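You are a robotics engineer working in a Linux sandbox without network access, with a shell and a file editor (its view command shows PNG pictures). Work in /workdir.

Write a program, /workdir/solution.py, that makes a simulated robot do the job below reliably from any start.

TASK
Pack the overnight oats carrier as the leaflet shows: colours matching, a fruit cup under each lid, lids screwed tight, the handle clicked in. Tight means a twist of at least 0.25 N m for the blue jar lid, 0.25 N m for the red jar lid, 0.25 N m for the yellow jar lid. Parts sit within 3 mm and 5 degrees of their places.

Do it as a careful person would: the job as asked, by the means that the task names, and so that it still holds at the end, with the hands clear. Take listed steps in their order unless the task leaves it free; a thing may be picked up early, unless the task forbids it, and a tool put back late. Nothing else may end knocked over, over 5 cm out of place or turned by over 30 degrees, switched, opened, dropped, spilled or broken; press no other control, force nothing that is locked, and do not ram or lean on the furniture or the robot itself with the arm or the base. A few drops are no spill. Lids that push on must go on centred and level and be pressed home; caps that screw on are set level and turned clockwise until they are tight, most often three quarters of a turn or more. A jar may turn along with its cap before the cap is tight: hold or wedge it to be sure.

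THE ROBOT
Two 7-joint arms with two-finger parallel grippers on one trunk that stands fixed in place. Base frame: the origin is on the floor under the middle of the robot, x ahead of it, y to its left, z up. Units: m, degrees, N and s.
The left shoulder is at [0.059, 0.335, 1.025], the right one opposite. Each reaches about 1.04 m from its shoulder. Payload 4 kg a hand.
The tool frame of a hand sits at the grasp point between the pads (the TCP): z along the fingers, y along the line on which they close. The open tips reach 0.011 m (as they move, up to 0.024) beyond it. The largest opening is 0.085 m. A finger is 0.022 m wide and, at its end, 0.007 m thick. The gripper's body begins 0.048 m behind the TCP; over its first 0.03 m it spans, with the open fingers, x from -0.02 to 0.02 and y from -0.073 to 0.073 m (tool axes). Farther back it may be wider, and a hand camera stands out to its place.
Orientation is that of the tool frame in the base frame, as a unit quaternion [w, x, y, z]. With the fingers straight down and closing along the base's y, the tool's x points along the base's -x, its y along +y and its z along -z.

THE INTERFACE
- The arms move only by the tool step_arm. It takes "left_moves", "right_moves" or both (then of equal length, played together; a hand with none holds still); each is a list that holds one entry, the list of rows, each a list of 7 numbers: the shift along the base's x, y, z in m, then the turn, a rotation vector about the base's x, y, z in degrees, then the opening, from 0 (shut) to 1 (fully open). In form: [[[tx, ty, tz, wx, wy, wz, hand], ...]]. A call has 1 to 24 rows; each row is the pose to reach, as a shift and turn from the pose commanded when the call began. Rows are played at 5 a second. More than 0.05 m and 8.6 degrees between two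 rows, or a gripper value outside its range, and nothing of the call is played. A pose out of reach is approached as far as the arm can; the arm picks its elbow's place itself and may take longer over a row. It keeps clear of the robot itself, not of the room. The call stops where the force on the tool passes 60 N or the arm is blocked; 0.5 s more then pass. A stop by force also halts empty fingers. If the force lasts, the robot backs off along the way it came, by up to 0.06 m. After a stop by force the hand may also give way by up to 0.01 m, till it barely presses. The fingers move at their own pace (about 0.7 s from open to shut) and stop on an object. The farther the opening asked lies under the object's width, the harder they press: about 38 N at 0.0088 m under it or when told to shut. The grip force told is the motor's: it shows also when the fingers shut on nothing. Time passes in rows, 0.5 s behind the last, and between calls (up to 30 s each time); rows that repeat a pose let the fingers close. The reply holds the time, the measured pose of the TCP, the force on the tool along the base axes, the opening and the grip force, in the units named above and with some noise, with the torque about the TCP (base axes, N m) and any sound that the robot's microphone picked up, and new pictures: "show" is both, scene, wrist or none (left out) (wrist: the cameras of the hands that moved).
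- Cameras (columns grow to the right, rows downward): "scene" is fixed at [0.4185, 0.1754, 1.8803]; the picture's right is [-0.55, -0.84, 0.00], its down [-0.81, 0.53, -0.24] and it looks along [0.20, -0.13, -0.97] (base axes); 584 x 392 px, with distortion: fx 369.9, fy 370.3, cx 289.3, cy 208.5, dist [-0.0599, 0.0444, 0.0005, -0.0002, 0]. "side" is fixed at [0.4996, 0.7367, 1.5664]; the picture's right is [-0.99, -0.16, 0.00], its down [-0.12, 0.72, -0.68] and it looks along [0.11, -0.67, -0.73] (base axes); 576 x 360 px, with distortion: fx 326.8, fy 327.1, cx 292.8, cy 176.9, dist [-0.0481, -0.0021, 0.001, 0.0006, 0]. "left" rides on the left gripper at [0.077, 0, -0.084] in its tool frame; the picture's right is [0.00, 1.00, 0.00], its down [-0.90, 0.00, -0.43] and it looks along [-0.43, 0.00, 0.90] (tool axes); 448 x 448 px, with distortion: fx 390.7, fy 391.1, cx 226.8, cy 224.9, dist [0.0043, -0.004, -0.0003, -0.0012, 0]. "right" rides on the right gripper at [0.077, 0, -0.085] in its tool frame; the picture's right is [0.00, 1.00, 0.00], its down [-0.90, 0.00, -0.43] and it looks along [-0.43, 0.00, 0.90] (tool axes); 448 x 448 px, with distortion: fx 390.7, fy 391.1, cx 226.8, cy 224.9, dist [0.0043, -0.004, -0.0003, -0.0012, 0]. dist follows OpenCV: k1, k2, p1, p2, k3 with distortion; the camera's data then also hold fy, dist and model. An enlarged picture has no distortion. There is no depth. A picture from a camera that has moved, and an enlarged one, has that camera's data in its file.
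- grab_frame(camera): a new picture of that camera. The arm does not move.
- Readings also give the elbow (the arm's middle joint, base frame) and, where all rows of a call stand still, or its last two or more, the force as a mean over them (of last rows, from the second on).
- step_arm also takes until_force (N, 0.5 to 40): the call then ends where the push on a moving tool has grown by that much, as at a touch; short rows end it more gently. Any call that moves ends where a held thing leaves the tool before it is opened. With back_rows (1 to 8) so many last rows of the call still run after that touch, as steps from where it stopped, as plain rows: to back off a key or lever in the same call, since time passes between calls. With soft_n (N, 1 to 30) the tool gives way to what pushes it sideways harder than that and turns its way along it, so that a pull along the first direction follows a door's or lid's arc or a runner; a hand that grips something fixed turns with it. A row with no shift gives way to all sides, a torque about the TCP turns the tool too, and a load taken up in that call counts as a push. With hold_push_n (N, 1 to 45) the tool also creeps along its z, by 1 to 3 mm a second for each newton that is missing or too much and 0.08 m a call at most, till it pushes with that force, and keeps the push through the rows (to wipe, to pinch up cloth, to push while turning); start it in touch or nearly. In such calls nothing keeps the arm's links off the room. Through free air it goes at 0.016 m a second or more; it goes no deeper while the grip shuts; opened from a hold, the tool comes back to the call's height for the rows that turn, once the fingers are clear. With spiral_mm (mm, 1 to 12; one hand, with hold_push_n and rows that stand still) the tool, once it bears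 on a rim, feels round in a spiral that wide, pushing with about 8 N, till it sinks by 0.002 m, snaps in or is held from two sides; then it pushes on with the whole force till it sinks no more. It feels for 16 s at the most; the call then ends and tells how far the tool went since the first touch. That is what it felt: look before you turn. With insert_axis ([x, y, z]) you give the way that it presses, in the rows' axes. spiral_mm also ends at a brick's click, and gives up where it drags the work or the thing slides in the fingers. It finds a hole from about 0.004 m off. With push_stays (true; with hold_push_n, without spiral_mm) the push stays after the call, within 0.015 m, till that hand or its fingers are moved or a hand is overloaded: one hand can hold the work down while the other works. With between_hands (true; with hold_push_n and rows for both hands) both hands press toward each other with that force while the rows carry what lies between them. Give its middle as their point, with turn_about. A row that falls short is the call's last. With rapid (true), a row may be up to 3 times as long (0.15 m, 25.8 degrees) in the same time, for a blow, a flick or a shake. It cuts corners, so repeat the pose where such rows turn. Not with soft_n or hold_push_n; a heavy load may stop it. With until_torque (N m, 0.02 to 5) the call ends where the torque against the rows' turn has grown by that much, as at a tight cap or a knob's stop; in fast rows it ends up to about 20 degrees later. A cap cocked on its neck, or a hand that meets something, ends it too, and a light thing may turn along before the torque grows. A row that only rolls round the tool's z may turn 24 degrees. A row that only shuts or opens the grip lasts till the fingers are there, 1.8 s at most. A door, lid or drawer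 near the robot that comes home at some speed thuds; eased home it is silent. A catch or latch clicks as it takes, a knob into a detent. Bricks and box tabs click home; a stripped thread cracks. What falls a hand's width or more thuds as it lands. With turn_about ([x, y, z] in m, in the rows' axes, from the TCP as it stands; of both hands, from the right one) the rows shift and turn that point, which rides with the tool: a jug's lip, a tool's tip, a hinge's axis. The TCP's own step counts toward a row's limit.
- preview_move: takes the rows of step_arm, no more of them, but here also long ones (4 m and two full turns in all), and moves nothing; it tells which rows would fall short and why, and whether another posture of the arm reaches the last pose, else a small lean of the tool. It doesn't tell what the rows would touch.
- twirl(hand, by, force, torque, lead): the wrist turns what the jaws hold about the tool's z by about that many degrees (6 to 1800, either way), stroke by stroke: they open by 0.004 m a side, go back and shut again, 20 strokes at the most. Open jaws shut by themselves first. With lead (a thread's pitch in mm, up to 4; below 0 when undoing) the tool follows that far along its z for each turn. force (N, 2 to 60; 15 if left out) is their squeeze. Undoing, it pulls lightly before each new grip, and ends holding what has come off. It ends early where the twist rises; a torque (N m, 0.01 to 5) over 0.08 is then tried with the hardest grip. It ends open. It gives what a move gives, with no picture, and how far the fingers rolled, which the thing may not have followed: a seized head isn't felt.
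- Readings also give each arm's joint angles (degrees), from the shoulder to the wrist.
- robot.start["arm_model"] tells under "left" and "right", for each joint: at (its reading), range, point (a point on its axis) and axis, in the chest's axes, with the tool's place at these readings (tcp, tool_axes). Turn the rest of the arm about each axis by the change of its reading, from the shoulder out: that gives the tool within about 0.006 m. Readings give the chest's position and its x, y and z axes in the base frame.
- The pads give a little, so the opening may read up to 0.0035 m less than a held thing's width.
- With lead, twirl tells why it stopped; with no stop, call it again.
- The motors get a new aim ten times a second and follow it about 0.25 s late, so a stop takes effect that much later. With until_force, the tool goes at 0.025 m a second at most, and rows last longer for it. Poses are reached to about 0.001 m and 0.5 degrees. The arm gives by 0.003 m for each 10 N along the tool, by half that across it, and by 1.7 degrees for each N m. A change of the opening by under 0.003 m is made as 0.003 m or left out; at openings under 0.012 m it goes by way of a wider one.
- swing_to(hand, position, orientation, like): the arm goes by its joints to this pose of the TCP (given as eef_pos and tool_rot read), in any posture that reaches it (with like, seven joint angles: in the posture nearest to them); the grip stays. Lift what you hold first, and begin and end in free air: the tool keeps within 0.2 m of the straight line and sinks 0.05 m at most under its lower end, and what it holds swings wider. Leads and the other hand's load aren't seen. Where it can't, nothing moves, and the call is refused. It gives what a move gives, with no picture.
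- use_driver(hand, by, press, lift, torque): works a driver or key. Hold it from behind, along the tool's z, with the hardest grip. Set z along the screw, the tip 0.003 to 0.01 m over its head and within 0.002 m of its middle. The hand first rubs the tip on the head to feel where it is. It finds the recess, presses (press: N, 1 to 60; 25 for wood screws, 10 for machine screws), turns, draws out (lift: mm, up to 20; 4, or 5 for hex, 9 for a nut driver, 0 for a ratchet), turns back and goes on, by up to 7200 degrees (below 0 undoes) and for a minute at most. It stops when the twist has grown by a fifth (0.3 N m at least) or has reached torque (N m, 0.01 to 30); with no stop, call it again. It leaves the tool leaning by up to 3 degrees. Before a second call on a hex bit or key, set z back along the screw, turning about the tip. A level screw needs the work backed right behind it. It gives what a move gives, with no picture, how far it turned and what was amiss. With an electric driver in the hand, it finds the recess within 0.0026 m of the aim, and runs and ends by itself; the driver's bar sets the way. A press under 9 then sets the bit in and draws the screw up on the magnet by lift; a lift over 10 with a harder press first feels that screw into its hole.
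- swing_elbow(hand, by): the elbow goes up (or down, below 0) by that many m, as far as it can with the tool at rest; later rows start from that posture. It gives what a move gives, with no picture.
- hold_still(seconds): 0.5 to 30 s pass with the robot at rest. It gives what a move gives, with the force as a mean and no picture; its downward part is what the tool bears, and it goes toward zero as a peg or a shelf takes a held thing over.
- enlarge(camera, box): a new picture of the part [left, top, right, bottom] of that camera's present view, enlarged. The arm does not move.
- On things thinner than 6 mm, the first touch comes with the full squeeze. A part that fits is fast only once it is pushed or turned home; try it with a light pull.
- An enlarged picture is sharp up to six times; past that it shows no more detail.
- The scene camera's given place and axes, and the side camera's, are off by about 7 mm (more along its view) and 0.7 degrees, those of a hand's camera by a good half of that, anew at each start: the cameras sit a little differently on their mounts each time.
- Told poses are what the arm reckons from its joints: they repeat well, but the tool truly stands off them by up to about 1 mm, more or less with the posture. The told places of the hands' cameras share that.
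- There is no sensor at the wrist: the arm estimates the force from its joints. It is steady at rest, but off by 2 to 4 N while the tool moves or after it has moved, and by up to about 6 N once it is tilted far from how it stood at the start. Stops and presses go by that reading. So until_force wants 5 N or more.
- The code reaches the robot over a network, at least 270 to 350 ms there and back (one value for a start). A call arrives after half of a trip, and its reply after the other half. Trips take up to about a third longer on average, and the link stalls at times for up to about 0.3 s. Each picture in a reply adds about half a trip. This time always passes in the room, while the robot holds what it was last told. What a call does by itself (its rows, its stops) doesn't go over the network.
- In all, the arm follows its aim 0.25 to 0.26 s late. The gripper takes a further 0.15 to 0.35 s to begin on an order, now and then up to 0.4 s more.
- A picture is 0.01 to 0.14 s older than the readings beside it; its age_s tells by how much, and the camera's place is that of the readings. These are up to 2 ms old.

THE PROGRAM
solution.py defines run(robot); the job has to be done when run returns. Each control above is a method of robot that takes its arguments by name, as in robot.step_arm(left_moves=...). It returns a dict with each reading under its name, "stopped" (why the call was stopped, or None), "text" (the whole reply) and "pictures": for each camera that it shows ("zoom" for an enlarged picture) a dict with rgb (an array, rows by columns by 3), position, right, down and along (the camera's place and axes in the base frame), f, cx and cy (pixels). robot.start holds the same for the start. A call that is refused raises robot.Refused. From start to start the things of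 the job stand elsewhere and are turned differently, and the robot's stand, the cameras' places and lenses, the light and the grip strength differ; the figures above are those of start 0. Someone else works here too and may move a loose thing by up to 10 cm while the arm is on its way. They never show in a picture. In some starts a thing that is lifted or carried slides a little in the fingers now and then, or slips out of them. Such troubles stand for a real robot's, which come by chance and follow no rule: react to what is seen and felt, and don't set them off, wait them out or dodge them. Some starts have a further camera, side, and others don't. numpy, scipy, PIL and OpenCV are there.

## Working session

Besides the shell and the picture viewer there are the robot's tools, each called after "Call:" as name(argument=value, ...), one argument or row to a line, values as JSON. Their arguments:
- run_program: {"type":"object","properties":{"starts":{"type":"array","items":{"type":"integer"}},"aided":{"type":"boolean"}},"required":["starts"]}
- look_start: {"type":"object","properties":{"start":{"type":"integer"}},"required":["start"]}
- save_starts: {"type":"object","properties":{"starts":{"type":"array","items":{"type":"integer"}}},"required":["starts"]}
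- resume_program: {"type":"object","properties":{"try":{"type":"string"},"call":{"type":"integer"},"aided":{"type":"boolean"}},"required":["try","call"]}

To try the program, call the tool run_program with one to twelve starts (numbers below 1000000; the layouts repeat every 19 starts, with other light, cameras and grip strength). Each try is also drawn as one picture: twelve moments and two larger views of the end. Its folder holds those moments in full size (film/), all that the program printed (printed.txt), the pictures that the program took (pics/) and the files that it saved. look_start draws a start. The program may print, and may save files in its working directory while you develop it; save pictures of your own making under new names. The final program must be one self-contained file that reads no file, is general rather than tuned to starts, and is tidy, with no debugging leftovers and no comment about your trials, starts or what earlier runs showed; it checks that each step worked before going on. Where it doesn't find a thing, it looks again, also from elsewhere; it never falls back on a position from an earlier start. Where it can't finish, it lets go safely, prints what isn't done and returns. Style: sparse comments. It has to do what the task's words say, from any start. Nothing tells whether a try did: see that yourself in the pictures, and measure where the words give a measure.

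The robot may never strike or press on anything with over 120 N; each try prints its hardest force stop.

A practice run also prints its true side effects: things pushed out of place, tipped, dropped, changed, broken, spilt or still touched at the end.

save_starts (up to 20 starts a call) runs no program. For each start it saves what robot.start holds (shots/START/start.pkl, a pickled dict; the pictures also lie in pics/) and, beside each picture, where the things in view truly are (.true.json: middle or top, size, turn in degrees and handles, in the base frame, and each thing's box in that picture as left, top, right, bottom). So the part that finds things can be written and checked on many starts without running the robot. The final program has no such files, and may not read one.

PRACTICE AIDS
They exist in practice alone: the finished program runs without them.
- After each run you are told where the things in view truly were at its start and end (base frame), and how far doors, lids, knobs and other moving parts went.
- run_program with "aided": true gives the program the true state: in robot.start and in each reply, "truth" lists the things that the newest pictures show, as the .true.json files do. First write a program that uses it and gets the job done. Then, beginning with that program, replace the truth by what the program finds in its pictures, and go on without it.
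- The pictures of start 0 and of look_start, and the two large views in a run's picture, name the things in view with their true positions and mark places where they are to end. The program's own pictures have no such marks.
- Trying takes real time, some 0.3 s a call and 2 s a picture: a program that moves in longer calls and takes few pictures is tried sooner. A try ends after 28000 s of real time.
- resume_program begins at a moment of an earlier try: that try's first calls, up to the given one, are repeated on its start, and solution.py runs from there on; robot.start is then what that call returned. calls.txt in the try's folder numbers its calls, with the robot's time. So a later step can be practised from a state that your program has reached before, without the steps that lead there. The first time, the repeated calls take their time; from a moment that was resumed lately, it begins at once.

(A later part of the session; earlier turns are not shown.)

```bash
cd /workdir && cat src/e_find.py
```

```text
# ---------------------------------------------------------------- calibration and search

SURE = 0.72
LEVEL = (30, 30, 30, 0.3, 0.3, 30)
COMPASS = (rot(Z, np.arange(0, 360, 30)) @ X)[:, :2]


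def spot_carrier(carrier, view, parts=()):
    """The best fit of the carrier to three patches in a row: blue, red and yellow."""
    centres = [[patch.mean(0) for patch in view.patches(tint, Solids([]))] for tint in COLOURS.values()]
    fits = []
    for trio in itertools.product(*centres):
        blue, red, yellow = (view.on_level(pixel, view.eye[2] - 1) - view.eye for pixel in trio)
        drop = 2 * PITCH * MM / norm(blue - yellow)
        if norm((blue + yellow) / 2 - red) < 0.12 * norm(blue - yellow) and 0.15 < drop < 0.7:
            R = rot(Z, heading(blue - yellow) - 90)
            guess = pose(R, view.eye + drop * (blue + yellow) / 2 - R @ np.multiply((POCKET_X, 0, 20), MM))
            packed = sum((part.opaque.at(guess @ part.seat) for part in parts if part.packed), Solids([]))
            fits.append(fit_outline(carrier, guess, [view], packed, np.r_[0.02, COARSE], LEVEL))
    return max((fit for fit in fits if fit.share > 0.5), key=lambda fit: fit.merit, default=None)


def calibrate(arm, carrier, views):
    """Correct the camera's mount so that views of the carrier and of the finger pads agree."""
    for reaches in (np.r_[0.016, COARSE], NEAR, FINE):
        sightings = []
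        for view in views:
            pads = fit_outline(pad_outline(view.gap), view.tool, [view], Solids([]), reaches, (8, 8, 8, 0.5, 0.5, 0.5))
            seen = fit_outline(carrier, carrier.pose, [view], Solids([]), reaches, (20, 20, 20, 1, 1, 2))
            for fit, fixed, play in ((pads, view.tool, 0.25), (seen, None, 0.4)):
                if fit.share > 0.5:
                    noise = inv(fit.information) + np.diag(np.r_[[play * MM] * 3, np.radians([0.06] * 3)] ** 2)
                    sightings.append((view, fit.pose, fixed, np.linalg.cholesky(inv(noise)).T))

        def unpack(x):
            return arm.mount @ nudged(np.eye(4), x[:6] * MM), nudged(carrier.pose, np.r_[x[6:9], 0, 0, x[9]] * MM)

        def residuals(x):
            mount, T = unpack(x)
            return np.concatenate([x / 30] + [
                weight @ twist_to(seen, view.pose @ inv(view.told @ mount) @ (T if fixed is None else fixed))
                for view, seen, fixed, weight in sightings])
        arm.mount, carrier.pose = unpack(least_squares(residuals, np.zeros(10), loss='soft_l1').x)
        for view in views:
            view.recalibrate()
    return sum(fixed is None for _, _, fixed, _ in sightings) >= 3


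def alike(part, known):
    return sum((thing.paint(part.tint) for thing in known), Solids([]))


def sight_screens(things):
    return sum((thing.opaque.at(thing.pose) for thing in things), Solids([]))


def guesses(part, view, known, bench):
    """Resting poses of the part that would explain a patch, each with how far its outline is off."""
    stances = [(rarity, pose(rot(Z, yaw)) @ rest) for rarity, (rest, period) in enumerate(part.kind.rests)
               for yaw in range(0, period, 15)]
    tinted = Outline(part.standing.edges[part.standing.edges[:, TINT] == part.tint], part.opaque)
    for patch in view.patches(part.tint, alike(part, known), part.kind.faint):
        middle = (patch.min(0) + patch.max(0)) / 2
        extents = ((patch - middle) @ COMPASS.T).max(0)
        for rarity, stance in stances:
            centre = stance[:3, :3] @ part.kind.centre
            height = centre[2] - place(stance, part.kind.hull)[:, 2].min()
            spot = view.on_level(middle, bench.top + height)
            if not bench.holds(spot):
                continue
            T = shifted(stance, view.on_level(middle, bench.level(spot) + height) - centre)
            pixels, depth = view.project(view.visible(tinted, T, Solids([]))[:, POINT])
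            if len(pixels) > 8:
                drawn = (pixels.min(0) + pixels.max(0)) / 2
                misfit = np.abs(((pixels - drawn) @ COMPASS.T).max(0) - extents).mean() * depth.mean() / view.f
                level = place(T, part.kind.centre[None])[0, 2]
                yield misfit + rarity * MM, shifted(T, view.on_level(middle, level) - view.on_level(drawn, level))


def ranked_guesses(part, views, known, bench):
    found = [guess for view in views for guess in guesses(part, view, known, bench)]
    if part.tint == SLATE:
        # The dark sleeve merges with the leaflet's print, so the strip behind the carrier is tried too.
        found += [(0, bench.pose @ pose(p=x * MM * X)) for x in (110, 90, 70, 50)]
    return sorted(found, key=lambda guess: guess[0])


def tumbled_guesses(part, views, known, bench):
    """Poses at any tilt and height, bred from random ones so that the part covers its tint in all views."""
    rng, faint = np.random.default_rng(0), part.kind.faint
    explained = alike(part, known) + bench.leaflet
    maps = [view.stain(part.tint, explained, faint) - 1.0 * (view.tints[part.tint] < faint) for view in views]

    def votes(points, normals, screens):
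        for view, values in zip(views, maps):
            seen = np.flatnonzero(view.shows(points) & (dot(normals, view.eye - points) > 0))
            seen = seen[~screens.hide(view.eye, points[seen])]
            column, row = view.project(points[seen])[0].round().astype(int).T
            yield np.bincount(seen, values[row, column], len(points))
    cloud = place(bench.pose, rng.uniform((-200, -560, -15), (180, 560, 130), (500000, 3)) * MM)
    cloud = cloud[sum(vote > 0 for vote in votes(cloud, Z, Solids([]))) > 1]
    screens, taken = sight_screens(known), sum((thing.solids for thing in known), bench.ground + bench.furniture)
    if len(cloud):
        cloud = cloud[sum(votes(cloud, Z, screens)) > 1]
    if not len(cloud):
        return []
    marks = rng.permutation(part.edges[part.edges[:, TINT] == part.tint])[:40]
    normals, marks = marks[:, FACE_A], marks[:, POINT] - 1.5 * MM * unit(marks[:, OUT]) - part.kind.centre

    def score(poses):
        points = place(poses, marks)
        cover = sum(votes(points.reshape(-1, 3), (normals @ poses[:, :3, :3].swapaxes(1, 2)).reshape(-1, 3), screens))
        return cover.reshape(len(poses), -1).sum(1) + taken.clearance(as_balls(points), 0) / MM
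    R = random_turns(rng, 1500)
    poses = pose(R, rng.choice(cloud, len(R)) - (R @ rng.choice(marks, len(R))[..., None])[..., 0])
    for count, shift in ((120, 6), (80, 5), (50, 4), (40, 3), (30, 2), (30, 1.5), (30, 1)):
        poses = poses[np.argsort(-score(poses))[:count]]
        twists = rng.normal(size=(count, 12, 6)) * np.repeat((shift * MM, shift / 20), 3) * (np.arange(12) > 0)[:, None]
        brood = nudged(np.repeat(poses, 12, axis=0), twists.reshape(-1, 6))
        poses = brood[12 * np.arange(count) + score(brood).reshape(count, 12).argmax(1)]
    return [(0, T @ pose(p=-part.kind.centre)) for T in poses[np.argsort(-score(poses))]]


def polish(part, fit, views, others):
    """Try neighbouring stances of a fit, and prefer a level one where it does nearly as well."""
    def refit(T, reaches=NEAR, *spread):
        return fit_outline(part.standing, T, views, others, reaches, *spread)
    centre = pose(p=part.kind.centre)
    if part.kind.twin is not None:
        # A spoon looks much the same from both sides: in doubt it faces as before, or as in the leaflet.
        facing = 0.1 * part.kind.slender * (X if part.pose is None else part.pose[:3, 0])
        fit = max(fit, refit(fit.pose @ part.kind.twin), key=lambda f: f.merit * (1 + f.pose[:3, 0] @ facing))
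    for axis in (X, Y, -X, -Y):
        if fit.share < 0.7:
            tipped = nudged(fit.pose @ centre, np.r_[0, 0, 0, 0.4 * axis]) @ inv(centre)
            fit = max(fit, refit(tipped), key=lambda f: f.merit)
    axes = np.vstack([fit.pose[:3, :3].T, -fit.pose[:3, :3].T])
    up = axes[axes[:, 2].argmax()]
    if angle(up, Z) < 15:
        level = refit(turned_onto(fit.pose @ centre, up, Z) @ inv(centre), FINE, (30, 30, 30, 0.02, 0.02, 30))
        if level.share > fit.share - 0.06:
            return level
    return fit


def search(part, views, known, bench, seats=()):
    """The best fit of a part to the views, or None; it may also have dropped into one of the seats."""
    others, taken = sight_screens(known), sum((thing.solids for thing in known), Solids([]))

    def seen(fit):
        return fit.share > 0.5 and fit.witnesses >= 2

    def plausible(fit):
        hull = moved_balls(fit.pose, part.kind.balls)
        free = taken.clearance(as_balls(place(fit.pose, part.kind.centre[None]))) > 0
        return seen(fit) and free and bench.ground.clearance(hull) > -8 * MM and hull[:, 2].min() < bench.table + 0.13
    seated = (fit_outline(part.standing, T, views, others, NEAR, (2, 2, 3, 2, 2, 10)) for T in seats)
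    found = [polish(part, fit, views, others) for fit in seated if seen(fit)]
    for guesser, crowd in ((ranked_guesses, 5), (tumbled_guesses, 14)):
        fits, tried = [], []
        for misfit, T in guesser(part, views, known, bench):
            if len(tried) == 14 or misfit > 10 * MM or (len(tried) > crowd / 2 and any(fit.share > SURE for fit in fits)):
                break
            shift, turn = np.array([apart(T, U) for U in tried]).reshape(-1, 2).T
            if np.any((shift < 0.008) & (turn < 20)) or np.sum(shift < 0.04) > crowd:
                continue
            tried.append(T)
            T = fit_outline(part.standing, T, views, others, COARSE[:3], (15, 15, 8, 12, 12, 15)).pose
            fits.append(fit_outline(part.standing, T, views, others, NEAR))
        fits = sorted((fit for fit in fits if fit.share > 0.3), key=lambda fit: -fit.merit)
        found += filter(plausible, (polish(part, fit, views, others) for fit in fits[:1 if fits and fits[0].share > SURE else 3]))
        if len(views) > 4 or any(fit.share > SURE for fit in found):
            break
    return max(found, key=lambda fit: fit.merit, default=None)


class Bench:
    """The board under the carrier, the table, the leaflet behind and the counter beside."""

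    def __init__(self, carrier_pose):
        self.pose = carrier_pose @ pose(p=39 * MM * X)
        self.top, self.table = self.pose[2, 3], self.pose[2, 3] - 15 * MM
        self.ground = Solids([block((120, 430, 20), (0, 0, -20)), block((500, 800, 50), (200, 0, -65))]).scaled(MM).at(self.pose)
        self.furniture = Solids([block((60, 300, 200), (285, 0, 150), R=rot(Y, 20)),
                                 block((500, 300, 200), (-460, 890, -20))]).scaled(MM).at(self.pose)
        self.leaflet = Solids([block((1, 260, 75), (187, 0, 55), R=rot(Y, 20))]).scaled(MM).at(self.pose)
        self.unseen = Solids([block((200, 560, 35), (-10, 0, 35)), block((20, 140, 75), (100, 0, 75)),
                              block((20, 90, 55), (15, -250, 55))]).scaled(MM).at(self.pose)

    def local(self, point):
        return place(inv(self.pose), point[None])[0] / MM

    def spot(self, x, y, z=0.0):
        return place(self.pose, np.multiply([(x, y, z)], MM))[0]

    def holds(self, point):
        x, y, _ = self.local(point)
        return -240 < x < (160 if abs(y) < 280 else 230) and abs(y) < 600

    def bears(self, points):
        """Whether the points all lie over the board, or all over the table in front of it."""
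        x, y, _ = place(inv(self.pose), points).T / MM
        return np.abs(y).max() < 420 and (np.abs(x).max() < 115 or -196 < x.min() < x.max() < -123)

    def brink(self, points):
        """How far points lie toward the table's front edge or the leaflet."""
        return np.maximum(np.abs((points - self.pose[:3, 3]) @ self.pose[:3, 0]) - 0.09, 0)

    def level(self, point):
        x, y, _ = self.local(point)
        return self.top if abs(x) < 120 and abs(y) < 430 else self.table
```

```bash
cd /workdir && cat src/f_cell.py src/g_plan.py
```

```text
# ---------------------------------------------------------------- moving and looking

CARRY_ROOM = 0.012


class Cell:
    """Both arms and all that is known of the things before them."""

    def __init__(self, robot):
        self.arms = [Arm(robot, hand) for hand in HANDS]
        self.carrier, self.parts = Part('carrier', carrier_kind()), kit()
        self.bench = None

    def other(self, arm):
        return self.arms[arm is self.arms[0]]

    def nearer(self, point):
        return sorted(self.arms, key=lambda arm: norm(arm.shoulder - point))

    def known(self, *without):
        return [thing for thing in [self.carrier, *self.parts] if thing.pose is not None and thing not in without]

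    def clutter(self, *without):
        """All that stands on the table."""
        return sum((thing.solids for thing in self.known(*without)), self.bench.furniture + self.bench.unseen)

    def obstacles(self, *without):
        return self.bench.ground + self.clutter(*without) if self.bench else Solids([])

    def screens(self, *without):
        return sight_screens(self.known(*without))

    def route(self, arm, start, target, gap, margin=0.018):
        """A free path between two tool poses, or None; it leaves and arrives vertically where it can."""
        balls, obstacles = arm.balls(gap, margin / 2), self.obstacles(arm.load) + self.other(arm).solids
        ends = np.array([start, target])
        room, limit = obstacles.clearance(moved_balls(ends, balls)), max(1.1, arm.strain(ends).max() + 0.05)
        span = max(0.727, arm.posture(ends)[0].max())

        def leg(poses, end=1.0):
            poses = arm.drawn_in(poses, span)
            easy = arm.strain(poses).max() < limit
            return poses if easy and obstacles.clearance(moved_balls(poses, balls)).min() > min(end - MM, margin) else None
        heights = ends[:, 2, 3] - ends[:, 2, 3].min()
        exits = [np.outer(np.maximum(rise - heights, rise / 4), Z) for rise in (0, 0.03, 0.06, 0.1, 0.15, 0.2)]
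        exits += sorted(np.random.default_rng(0).uniform((-0.1, -0.1, 0), (0.1, 0.1, 0.15), (200, 2, 3)), key=np.linalg.norm)
        for A, B in shifted(ends, np.array(exits)):
            out, into = leg(blend(start, A, step=0.01), room[0]), leg(blend(B, target, step=0.01), room[1])
            if out is not None and into is not None:
                for pivot, turn in itertools.product((0, 0.15, WRIST_TO_TCP), (0, 360, -360)):
                    across = leg(blend(A, B, turn, pivot))
                    if across is not None:
                        return np.concatenate([out, across, into])
        return None

    def low_paths(self, arm, line, obstacles, span):
        """Bent variants of a line of tool poses, each as low as the obstacles allow, and what a fall on each risks."""
        kind, balls, steps = arm.load.kind, arm.balls(arm.gap), np.arange(len(line))
        shapes = np.vstack([np.zeros(3), np.random.default_rng(0).normal(size=(40, 3)) * (0.05, 0.03, 0.015)])
        bends = shapes @ np.sin(np.outer((1, 2, 3), steps * np.pi / steps[-1]))
        heights = place(line @ arm.hold, kind.hull)[..., 2].min(1) - self.bench.top - 0.015
        aside = unit(np.cross(Z, (line[-1] - line[0])[:3, 3]))
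        paths = arm.drawn_in(shifted(line, bends[..., None] * aside - np.outer(heights, Z)), span)
        lifts = np.full(bends.shape, 0.16)
        for less in (0.08, 0.04, 0.02, 0.01, 0.005):
            lower = moved_balls(shifted(paths, (lifts - less)[..., None] * Z), balls)
            lifts -= less * (obstacles.clearance(lower, CARRY_ROOM) >= CARRY_ROOM)
        lifts[:, [0, -1]] = np.maximum(lifts[:, [0, -1]], heights[[0, -1]])
        lifts = (lifts[:, None] - 0.015 * np.maximum(np.abs(steps - steps[:, None]) - 1, 0)).max(-1)
        paths = shifted(paths, lifts[..., None] * Z)
        below = place(paths @ arm.hold, kind.centre[None]) * [1, 1, 0] + (self.bench.top + 5 * MM) * Z
        crowding = 1 - self.clutter(arm.load).clearance(as_balls(below), 0.04) / 0.04
        risks = 1 + lifts / 0.02 + 3 * crowding + (self.bench.brink(below[..., 0, :]) / 0.012) ** 2
        return paths, ((norm(np.diff(paths[..., :3, 3], axis=1)) + 4 * MM) * risks[:, 1:]).sum(1)

    def low_route(self, arm, target):
        """A free path that keeps the load low, and over the bare board where it can; or None."""
        balls, obstacles = arm.balls(arm.gap), self.obstacles(arm.load) + self.other(arm).solids
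        ends, options = np.array([arm.aim, target]), []
        room = np.insert(obstacles.clearance(moved_balls(ends, balls), CARRY_ROOM), 1, CARRY_ROOM)
        limit, span = max(1.0, arm.strain(ends).max() + 0.02), max(0.724, arm.posture(ends)[0].max())
        leaning = angle(ends[:, :3, 2], -Z).max() > 10
        for turn, level in itertools.product((0, 360, -360), (True, False)[:1 + leaning]):
            line = blend(arm.aim, target, turn, step=0.012, level=level)
            if arm.strain(arm.drawn_in(line, span)).max() < limit + 0.3:
                paths, risks = self.low_paths(arm, line, obstacles, span)
                options += zip(risks * (1 if level else 1.4), paths)
        for _, path in sorted(options, key=lambda option: option[0]):
            legs = blend(arm.aim, path[0], step=0.01), path, blend(path[-1], target, step=0.01)
            if arm.strain(path).max() < limit and all(
                    obstacles.clearance(moved_balls(leg, balls)).min() > least - 2 * MM for leg, least in zip(legs, room)):
                return np.concatenate(legs)
        return None

    def berth(self, arm):
        """Where an arm waits: at rest, or with its load level over its own end of the board."""
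        if not arm.load:
            return arm.rest
        turns = np.arange(-180, 180, 15)
        poses = pose(rot(Z, turns) @ arm.aim[:3, :3], self.bench.spot(-70, 340 * arm.side, 260))
        return poses[np.argmin(arm.strain(poses) + np.abs(turns) / 400)]

    def way(self, arm, target):
        """A free path from where the arm is, by a detour or with less room if need be, and the speed for it."""
        path = self.low_route(arm, target) if arm.load and norm((target - arm.aim)[:2, 3]) > 0.03 else None
        if path is not None:
            return path, 0.015
        gap = arm.gap if arm.load else max(arm.gap, arm.opening * MAX_GAP)
        for margin, stops in itertools.product((0.018, 0.006), ([arm.aim, target], [arm.aim, self.berth(arm), target])):
            paths = [self.route(arm, A, B, gap, margin) for A, B in zip(stops, stops[1:])]
            if all(path is not None for path in paths):
                return np.concatenate(paths), min(0.03 if arm.load else 0.04, 2.5 * margin)
        return None

    def unwind(self, arm):
        """The arm's own choice of elbow winds up its shoulder in time; a swing from above undoes that."""
        if arm.wound and not arm.load:
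            log('   unwind', arm.name, arm.read('joint angles'))  #DBG
            way = self.way(arm, arm.rest)
            if way:
                arm.follow(*way)
            if arm.aim[2, 3] > arm.rest[2, 3] - 0.18:
                arm.swing_home()

    def travel(self, arm, target):
        self.unwind(arm)
        way = self.way(arm, target)
        if way is None:
            raise Trouble('there is no free way')
        if way[1] < 0.02 or len(way[0]) > 60: log('   tight or long way', way[1], len(way[0]))  #DBG
        induce(self, arm, way[0])  #DBG
        stopped = arm.follow(*way)
        if stopped:
            arm.engaged = True
            raise Trouble(f'the {arm.name} arm was stopped: {stopped}')

    def park(self, arm):
        berth = self.berth(arm)
        if apart(arm.aim, berth)[0] > 0.02:
            self.travel(arm, berth)

    def look(self, arm, target, tilt, azimuth, distance, unlike=(), part=None):
        """A view of target from about the given direction, with a clear sight of part; None if there is no such place."""
        grid = np.meshgrid((tilt, tilt / 2)[:2 if part else 1], np.arange(-180, 180, 20), np.arange(-180, 180, 15), indexing='ij')
        tilts, turns, rolls = (values.ravel() for values in grid)
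        directions = rot(Z, azimuth + turns) @ rot(Y, -tilts) @ -Z
        poses = aim_camera(target, directions, distance, rolls)
        strain = arm.strain(poses)
        cost = np.abs(turns) * tilt / 1500 + strain ** 2 + norm(rotvec(poses[:, :3, :3] @ arm.aim[:3, :3].T)) / 200
        if part:
            screens, marks = self.screens(part), place(part.pose, part.edges[::7, POINT])
            hidden = [screens.hide(eye, marks).mean() for eye in target - distance * directions[rolls == 0]]
            cost += 4 * np.repeat(hidden, len(rolls) // len(hidden)) + (tilt - tilts) / 15
        for view in unlike:
            cost += 5 * (angle(directions, target - view.eye) < 0.8 * tilt)
        order = [i for i in np.argsort(cost) if strain[i] < 0.95]
        obstacles, balls = self.obstacles() + self.other(arm).solids, gripper_balls(MAX_GAP)
        free = (poses[i] for i in order if obstacles.clearance(moved_balls(poses[i], balls)) > 0.022)
        for T in itertools.islice(free, 4):
            if self.route(arm, arm.aim, T, MAX_GAP) is not None:
                arm.set_gap(MAX_GAP)
                self.travel(arm, T)
                return arm.snap()
        return None

    def set_up(self):
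        """Find the carrier and calibrate both cameras on it."""
        for arm in self.arms:
            arm.swing_home()
        for arm, ahead, aside in itertools.product(self.arms, (0.6, 0.5, 0.7), (0.1, -0.1, 0.3)):
            self.park(self.other(arm))
            view = self.look(arm, np.array([ahead, aside * arm.side, arm.shoulder[2] - 0.25]), 10, 0, 0.42)
            fit = view and spot_carrier(self.carrier, view)
            if fit:
                break
        else:
            raise Trouble('the carrier was not found')
        self.carrier.pose = turned_onto(fit.pose, fit.pose[:3, 2], Z)
        self.bench = Bench(self.carrier.pose)
        views = []
        for arm in (arm, self.other(arm)):
            self.park(self.other(arm))
            mine = []
            for tilt, azimuth in ((0, 0), (25, -80), (30, 0), (25, 80), (15, 150), (35, -40), (35, 40)):
                view = self.look(arm, self.carrier.middle, tilt, azimuth, 0.33, mine)
                mine += [view] if view else []
                if len(mine) >= 4 and calibrate(arm, self.carrier, mine):
                    break
            else:
                raise Trouble(f'the {arm.name} camera could not be calibrated')
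            self.bench = Bench(self.carrier.pose)
            log('mount', arm.name, arm.mount[:3, 3] / MM, rotvec(arm.mount[:3, :3]), self.carrier.pose[:3, 3] / MM)  #DBG
            views += mine + self.sweep(arm, 0)
        return views

    def sweep(self, arm, variant):
        """Views of the arm's half of the table."""
        self.park(self.other(arm))
        views = []
        for x, y, tilt, azimuth in ((120, 40, 15, 0), (70, 250, 35, 50), (50, 420, 35, 0), (-110, 440, 35, 90),
                                    (-110, 240, 35, -90), (-20, 340, 20, -120)):
            target = self.bench.spot(x - 25 * variant, (y + 30 * variant) * arm.side, 20 + 60 * (y < 100))
            views.append(self.look(arm, target, tilt, (azimuth + 70 * variant) * arm.side, 0.38 - 0.03 * variant))
        return [view for view in views if view]

    def locate(self, parts, views):
        """Search the views for the parts, the most distinct shapes first."""
        for part in parts:
            part.pose = None
        for part in sorted(parts, key=lambda part: part.kind.rank):
            seats = [self.carrier.pose @ other.seat for other in self.parts if other.kind is part.kind and not other.packed]
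            fit = search(part, views, self.known(), self.bench, seats)
            part.pose = fit and fit.pose
            report('locate', part, fit)  #DBG

    def study(self, point, distance=0.26, azimuths=(-50, 50), tilt=35, part=None):
        """Oblique views of a point."""
        views = []
        for arm in self.nearer(point):
            if len(views) < 2 and not arm.load:
                self.park(self.other(arm))
                for azimuth in azimuths:
                    view = self.look(arm, point, tilt, heading(point - arm.shoulder) + azimuth, distance, views, part)
                    views += [view] if view else []
        return views

    def missing(self):
        return [part for part in self.parts if part.pose is None]

    def hunt(self, views=(), near=None):
        """Look for the missing parts: at promising patches, round a point, then everywhere."""
        for variant in range(4):
            self.locate(self.missing(), views)
            for part in self.missing():
                spots = []
                for _, T in ranked_guesses(part, views, self.known(), self.bench):
                    if part.pose is None and len(spots) < 3 and all(norm(T[:3, 3] - spot) > 0.08 for spot in spots):
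                        spots.append(place(T, part.kind.centre[None])[0])
                        self.locate([part], self.study(spots[-1], 0.28, (-100, 0, 100), 35 - 12 * (variant % 2)))
            if not self.missing() or variant == 3:
                return
            if near is not None and variant == 0:
                views = self.study(near, 0.36, (-100, 0, 100), 25)
                if norm(near - self.carrier.middle) < 0.15:
                    self.track(views)
            else:
                views = [view for arm in self.arms for view in self.sweep(arm, variant)]

    def inspect(self, part):
        """Measure a loose part from close by, and find again whatever has been moved round it."""
        for attempt in range(3):
            if part.pose is None:
                self.hunt()
            if part.pose is None:
                break
            near = part.middle
            views = self.study(near, azimuths=np.add((-50, 50), 40 * attempt), part=part)
            if norm(near - self.carrier.middle) < 0.15:
                self.track(views)
            moved = []
            for thing in self.known(self.carrier):
                if not thing.packed and norm(thing.middle - near) < 0.2:
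                    others = self.screens(thing)
                    fit = fit_outline(thing.standing, thing.pose, views, others, NEAR, (6, 6, 6, 10, 10, 10))
                    if thing is part and fit.share > 0.3:
                        fit = polish(part, fit, views, others)
                        report('inspect', part, fit, views[-1])  #DBG
                    if thing is part and fit.share > 0.66:
                        part.pose = fit.pose
                    elif thing is part or (fit.due > 40 and fit.share < 0.3):
                        log('moved?', thing.name, fit.share, fit.due)  #DBG
                        moved.append(thing)
            self.locate(moved, views)
            if not self.missing():
                return
            self.hunt(near=near)
        if part.pose is None:
            raise Trouble('it was not found')

    def track(self, views):
        """Follow the carrier, which slides easily, and what is packed in it; tells whether it was seen."""
        others, fits = self.screens(self.carrier), []
        start = pose(self.carrier.pose[:3, :3], [*self.carrier.pose[:2, 3], self.bench.top])
        for reaches, play in ((FINE, 1.5), (NEAR, 5), (COARSE, 15)):
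            if all(fit.share < 0.55 for fit in fits):
                fits.append(fit_outline(self.carrier, start, views, others, reaches, (play, play, 0.5, 0.05, 0.05, play / 2)))
                if views: report('track', self.carrier, fits[-1], views[-1])  #DBG
        fit = max(fits, key=lambda fit: fit.share)
        seen = fit.share > 0.46 and fit.found > 25
        if seen:
            self.move_carrier(fit.pose)
        return seen

    def move_carrier(self, T):
        self.carrier.pose = turned_onto(T, T[:3, 2], Z)
        for part in self.parts:
            if part.packed:
                part.pose = shifted(self.carrier.pose @ part.seat, part.proud * Z)

    def find_carrier(self):
        """Measure the carrier with an empty hand, wherever it has gone."""
        for distance in (0.3, 0.4, 0.45):
            views = self.study(self.carrier.middle, distance)
            if self.track(views):
                return
            for view in views:
                fit = spot_carrier(self.carrier, view, self.parts)
                if fit:
                    self.move_carrier(fit.pose)
                    if self.track(views):
                        return
        raise Trouble('the carrier was not found')


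# ---------------------------------------------------------------- choosing grasps

STAND_OFF = 0.07
REGRASP = 3.0
SEAT, ANYWHERE = None, 'anywhere'


def effort(arm, tools, widths, obstacles, spare=1):
    """The cost of bringing the open hand to each tool pose; infinite where that leaves too little to spare."""
    lean = angle(tools[..., :3, 2], -Z)
    strain = np.max([arm.strain(T) for T in (tools, backed(tools, STAND_OFF), shifted(tools, 0.04 * Z))], axis=0)
    room, least = np.where((lean < 78 - 8 * spare) & (strain < 1.08 - 0.08 * spare), 8 * MM, 0), (0.1 + 1.4 * spare) * MM
    for width, back in itertools.product(np.unique(widths), (0, 0.02, 0.045)):
        left = (room > least) & (widths == width)
        if left.any():
            balls = moved_balls(backed(tools[left], back), gripper_balls(width + 2 * FINGER_ROOM))
            room[left] = np.minimum(room[left], obstacles.clearance(balls, 8 * MM))
    return np.where(room > least, strain ** 2 + (lean / 55) ** 2 + 2 * (1 - room / (8 * MM)) ** 2, np.inf)


def free_spots(part, bench, things):
    """A few clear places on the board or before it: near the part, and where both arms reach."""
    grid = [(x, y) for x in (-70, 0, 60) for y in range(-380, 381, 20)] + [(-160, y) for y in range(-300, 301, 20)]
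    spots = np.array([bench.spot(x, y) for x, y in grid])
    spots = spots[things.clearance(as_balls(spots[:, None] + 0.02 * Z), 0.1) > 0.058]
    chosen = []
    for aim in (part.middle, bench.spot(-160, 0), bench.spot(-70, 200), bench.spot(-70, -200), bench.spot(0, 290)):
        chosen += [spot for spot in sorted(spots, key=lambda spot: norm(spot - aim))
                   if all(norm(spot - other) > 0.05 for other in chosen)][:1]
    return chosen


def stages(part, stances, bench, things):
    """Poses in which the part may be set down, given its stances and the turns after which they repeat."""
    kind = part.kind
    for spot, (stance, period) in itertools.product(free_spots(part, bench, things), stances):
        for yaw in range(0, period, 45):
            T = pose(rot(Z, yaw) @ stance[:3, :3])
            T[:2, 3] = spot[:2] - place(T, kind.centre[None])[0, :2]
            T[2, 3] = bench.level(spot) - place(T, kind.hull)[:, 2].min()
            if bench.bears(place(T, kind.hull)) and things.clearance(moved_balls(T, kind.balls)) > 0.012:
                yield T


def random_grasps(part, rng, count=60000):
    """Grasps from above across any of a part's solids: tool poses, widths, and costs that grow away from its middle."""
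    solids = part.kind.solids
    rows = rng.integers(len(solids.rows), size=count)
    frames, half, axes = solids.frames[rows], solids.half[rows], np.eye(3)[rng.integers(3, size=count)]
    widths, radial = 2 * dot(half, axes), (solids.radius[rows] <= half[:, 0]) & (axes[:, 2] == 0)
    points = rng.uniform(-0.75, 0.75, (count, 3)) * half * np.where(radial[:, None], Z, 1 - axes)
    closing = (rot(Z, rng.uniform(0, 360, count) * radial) @ axes[..., None])[..., 0] * rng.choice((1, -1), (count, 1))
    along = unit(np.cross(closing, rng.normal(size=(count, 3))))
    grasps = frames @ pose(np.stack([np.cross(closing, along), closing, along], -1), points)
    costs = norm(grasps[:, :3, 3] - part.kind.centre) / 0.03
    keep = (widths < MAX_GAP - 3 * FINGER_ROOM) & (angle((part.pose @ grasps)[:, :3, 2], -Z) < 70)
    for width in np.unique(widths[keep]):
        some = keep & (widths == width)
        grasps[some] = backed(grasps[some], tip_reach(width) - 4 * MM)
        keep[some] = solids.clearance(moved_balls(grasps[some], gripper_balls(width + 2 * FINGER_ROOM)), 3 * MM) > 2 * MM
    return grasps[keep], widths[keep], costs[keep]


class Planner:
    """Finds the cheapest chain of grasps that takes a part to its seat."""

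    def __init__(self, cell, part, failures):
        self.cell, self.part, self.kind = cell, part, part.kind
        self.obstacles, self.clutter = cell.obstacles(part), cell.clutter(part)
        self.rng = np.random.default_rng(failures)
        self.jitter = functools.partial(self.rng.uniform, 0, 0.3 * failures)
        self.costs = self.kind.costs + self.jitter((2, len(self.kind.costs)))
        self.targets, self.values = [SEAT], np.zeros(1)
        self.onward = self.table(cell.seat(part) @ self.kind.turns).min(1)[None]

    def table(self, poses, spare=1):
        """The effort of holding the part, by arm, pose and grasp."""
        tools = poses[:, None] @ self.kind.grasps
        return np.array([effort(arm, tools, self.kind.widths, self.obstacles, spare) for arm in self.cell.arms])

    def risk(self, T):
        """The price of a stage near the table's edge."""
        return 1.5 * (self.cell.bench.level(place(T, self.kind.centre[None])[0]) < self.cell.bench.top)

    def add_stages(self):
        if self.part.holder is not None:
            self.targets += list(self.part.holder @ pose(rot(Z, np.arange(0, 360, 45 if self.kind.twin is not None else 360))))
        self.targets += stages(self.part, self.kind.rests[self.kind.slender:], self.cell.bench, self.clutter)
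        tables = np.array([self.onward[0]] + [self.table(T @ self.kind.turns).min(1) for T in self.targets[1:]])
        prices = REGRASP + np.array([self.risk(T) for T in self.targets[1:]])
        self.values = np.r_[0, np.full(len(prices), np.inf)]
        for _ in range(4):
            self.onward = tables + self.values[:, None, None]
            self.values[1:] = prices + (tables[1:] + self.onward.min(0) + self.costs).min((1, 2))

    def first_leg(self):
        """The arm, grasp and width to pick with, and where to put the part: a stage, its SEAT or ANYWHERE."""
        poses = self.part.pose @ (pose(rot(Z, np.arange(0, 360, 5))) if self.kind.round else self.kind.turns)
        for spare in (1, 0.5, 0.1):
            table = self.table(poses, spare)
            if (table.min(1) + self.onward + self.costs).min() > REGRASP + 2 and len(self.targets) == 1:
                self.add_stages()
            total = table.min(1) + self.onward + self.costs
            target, arm, grasp = np.unravel_index(total.argmin(), total.shape)
            log('plan', self.part.name, HANDS[arm], 'spare', spare, 'target', target, 'of', len(self.targets), 'cost', total.min(), 'pick', table[arm, :, grasp].min(), 'g', self.kind.costs[grasp], self.kind.grasps[grasp][:3, 3] / MM, angle(self.kind.grasps[grasp][:3, 2], -Z))  #DBG
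            if np.isfinite(total.min()):
                self.part.pose = poses[table[arm, :, grasp].argmin()]
                return self.cell.arms[arm], self.kind.grasps[grasp], self.kind.widths[grasp], self.targets[target]
            rescue = self.rescue(spare) if spare < 1 else None
            if rescue:
                return rescue
        raise Trouble('no grasp reaches it')

    def rescue(self, spare):
        """Any grasp at all, for a part that has fallen where the usual ones do not reach."""
        grasps, widths, costs = random_grasps(self.part, self.rng)
        table = costs + [effort(arm, self.part.pose @ grasps, widths, self.obstacles, spare) for arm in self.cell.arms]
        arm, grasp = np.unravel_index(table.argmin(), table.shape)
        log('rescue', self.part.name, HANDS[arm], spare, np.isfinite(table).sum(), table.min(), widths[grasp] / MM, grasps[grasp][:3, 3] / MM, grasps[grasp][:3, 2])  #DBG
        return (self.cell.arms[arm], grasps[grasp], widths[grasp], ANYWHERE) if np.isfinite(table.min()) else None

    def resting_place(self, arm):
        """The best stage, with a free way to it, for a part that is in the hand; at worst it is left to tip over."""
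        self.add_stages()
        stances = [(pose(rot(rot(Z, 45 * k) @ X, 25 * (k > 0))) @ arm.aim @ arm.hold, 360) for k in range(9)]
        options = list(zip(self.targets[1:], np.minimum(self.values[1:], 20)))
        options += [(T, 20 + self.risk(T) + (place(T, self.kind.centre[None])[0, 2] - self.cell.bench.table) / 0.01)
                    for T in stages(self.part, stances, self.cell.bench, self.clutter)]
        tools = np.array([T for T, _ in options]).reshape(-1, 1, 4, 4) @ self.kind.turns @ inv(arm.hold)
        costs = effort(arm, tools, arm.width, self.obstacles, 0.5)
        totals = costs.min(1) + [value for _, value in options] + self.jitter(len(options))
        for i in np.argsort(totals)[:min(12, np.isfinite(totals).sum())]:
            if self.cell.way(arm, shifted(tools[i, costs[i].argmin()], (self.kind.depth + 0.04) * Z)):
                log('resting place', totals[i], options[i][0][:3, 3] / MM, angle(options[i][0][:3, 2], Z))  #DBG
                return options[i][0]
        raise Trouble('there is no place to set it down')
```

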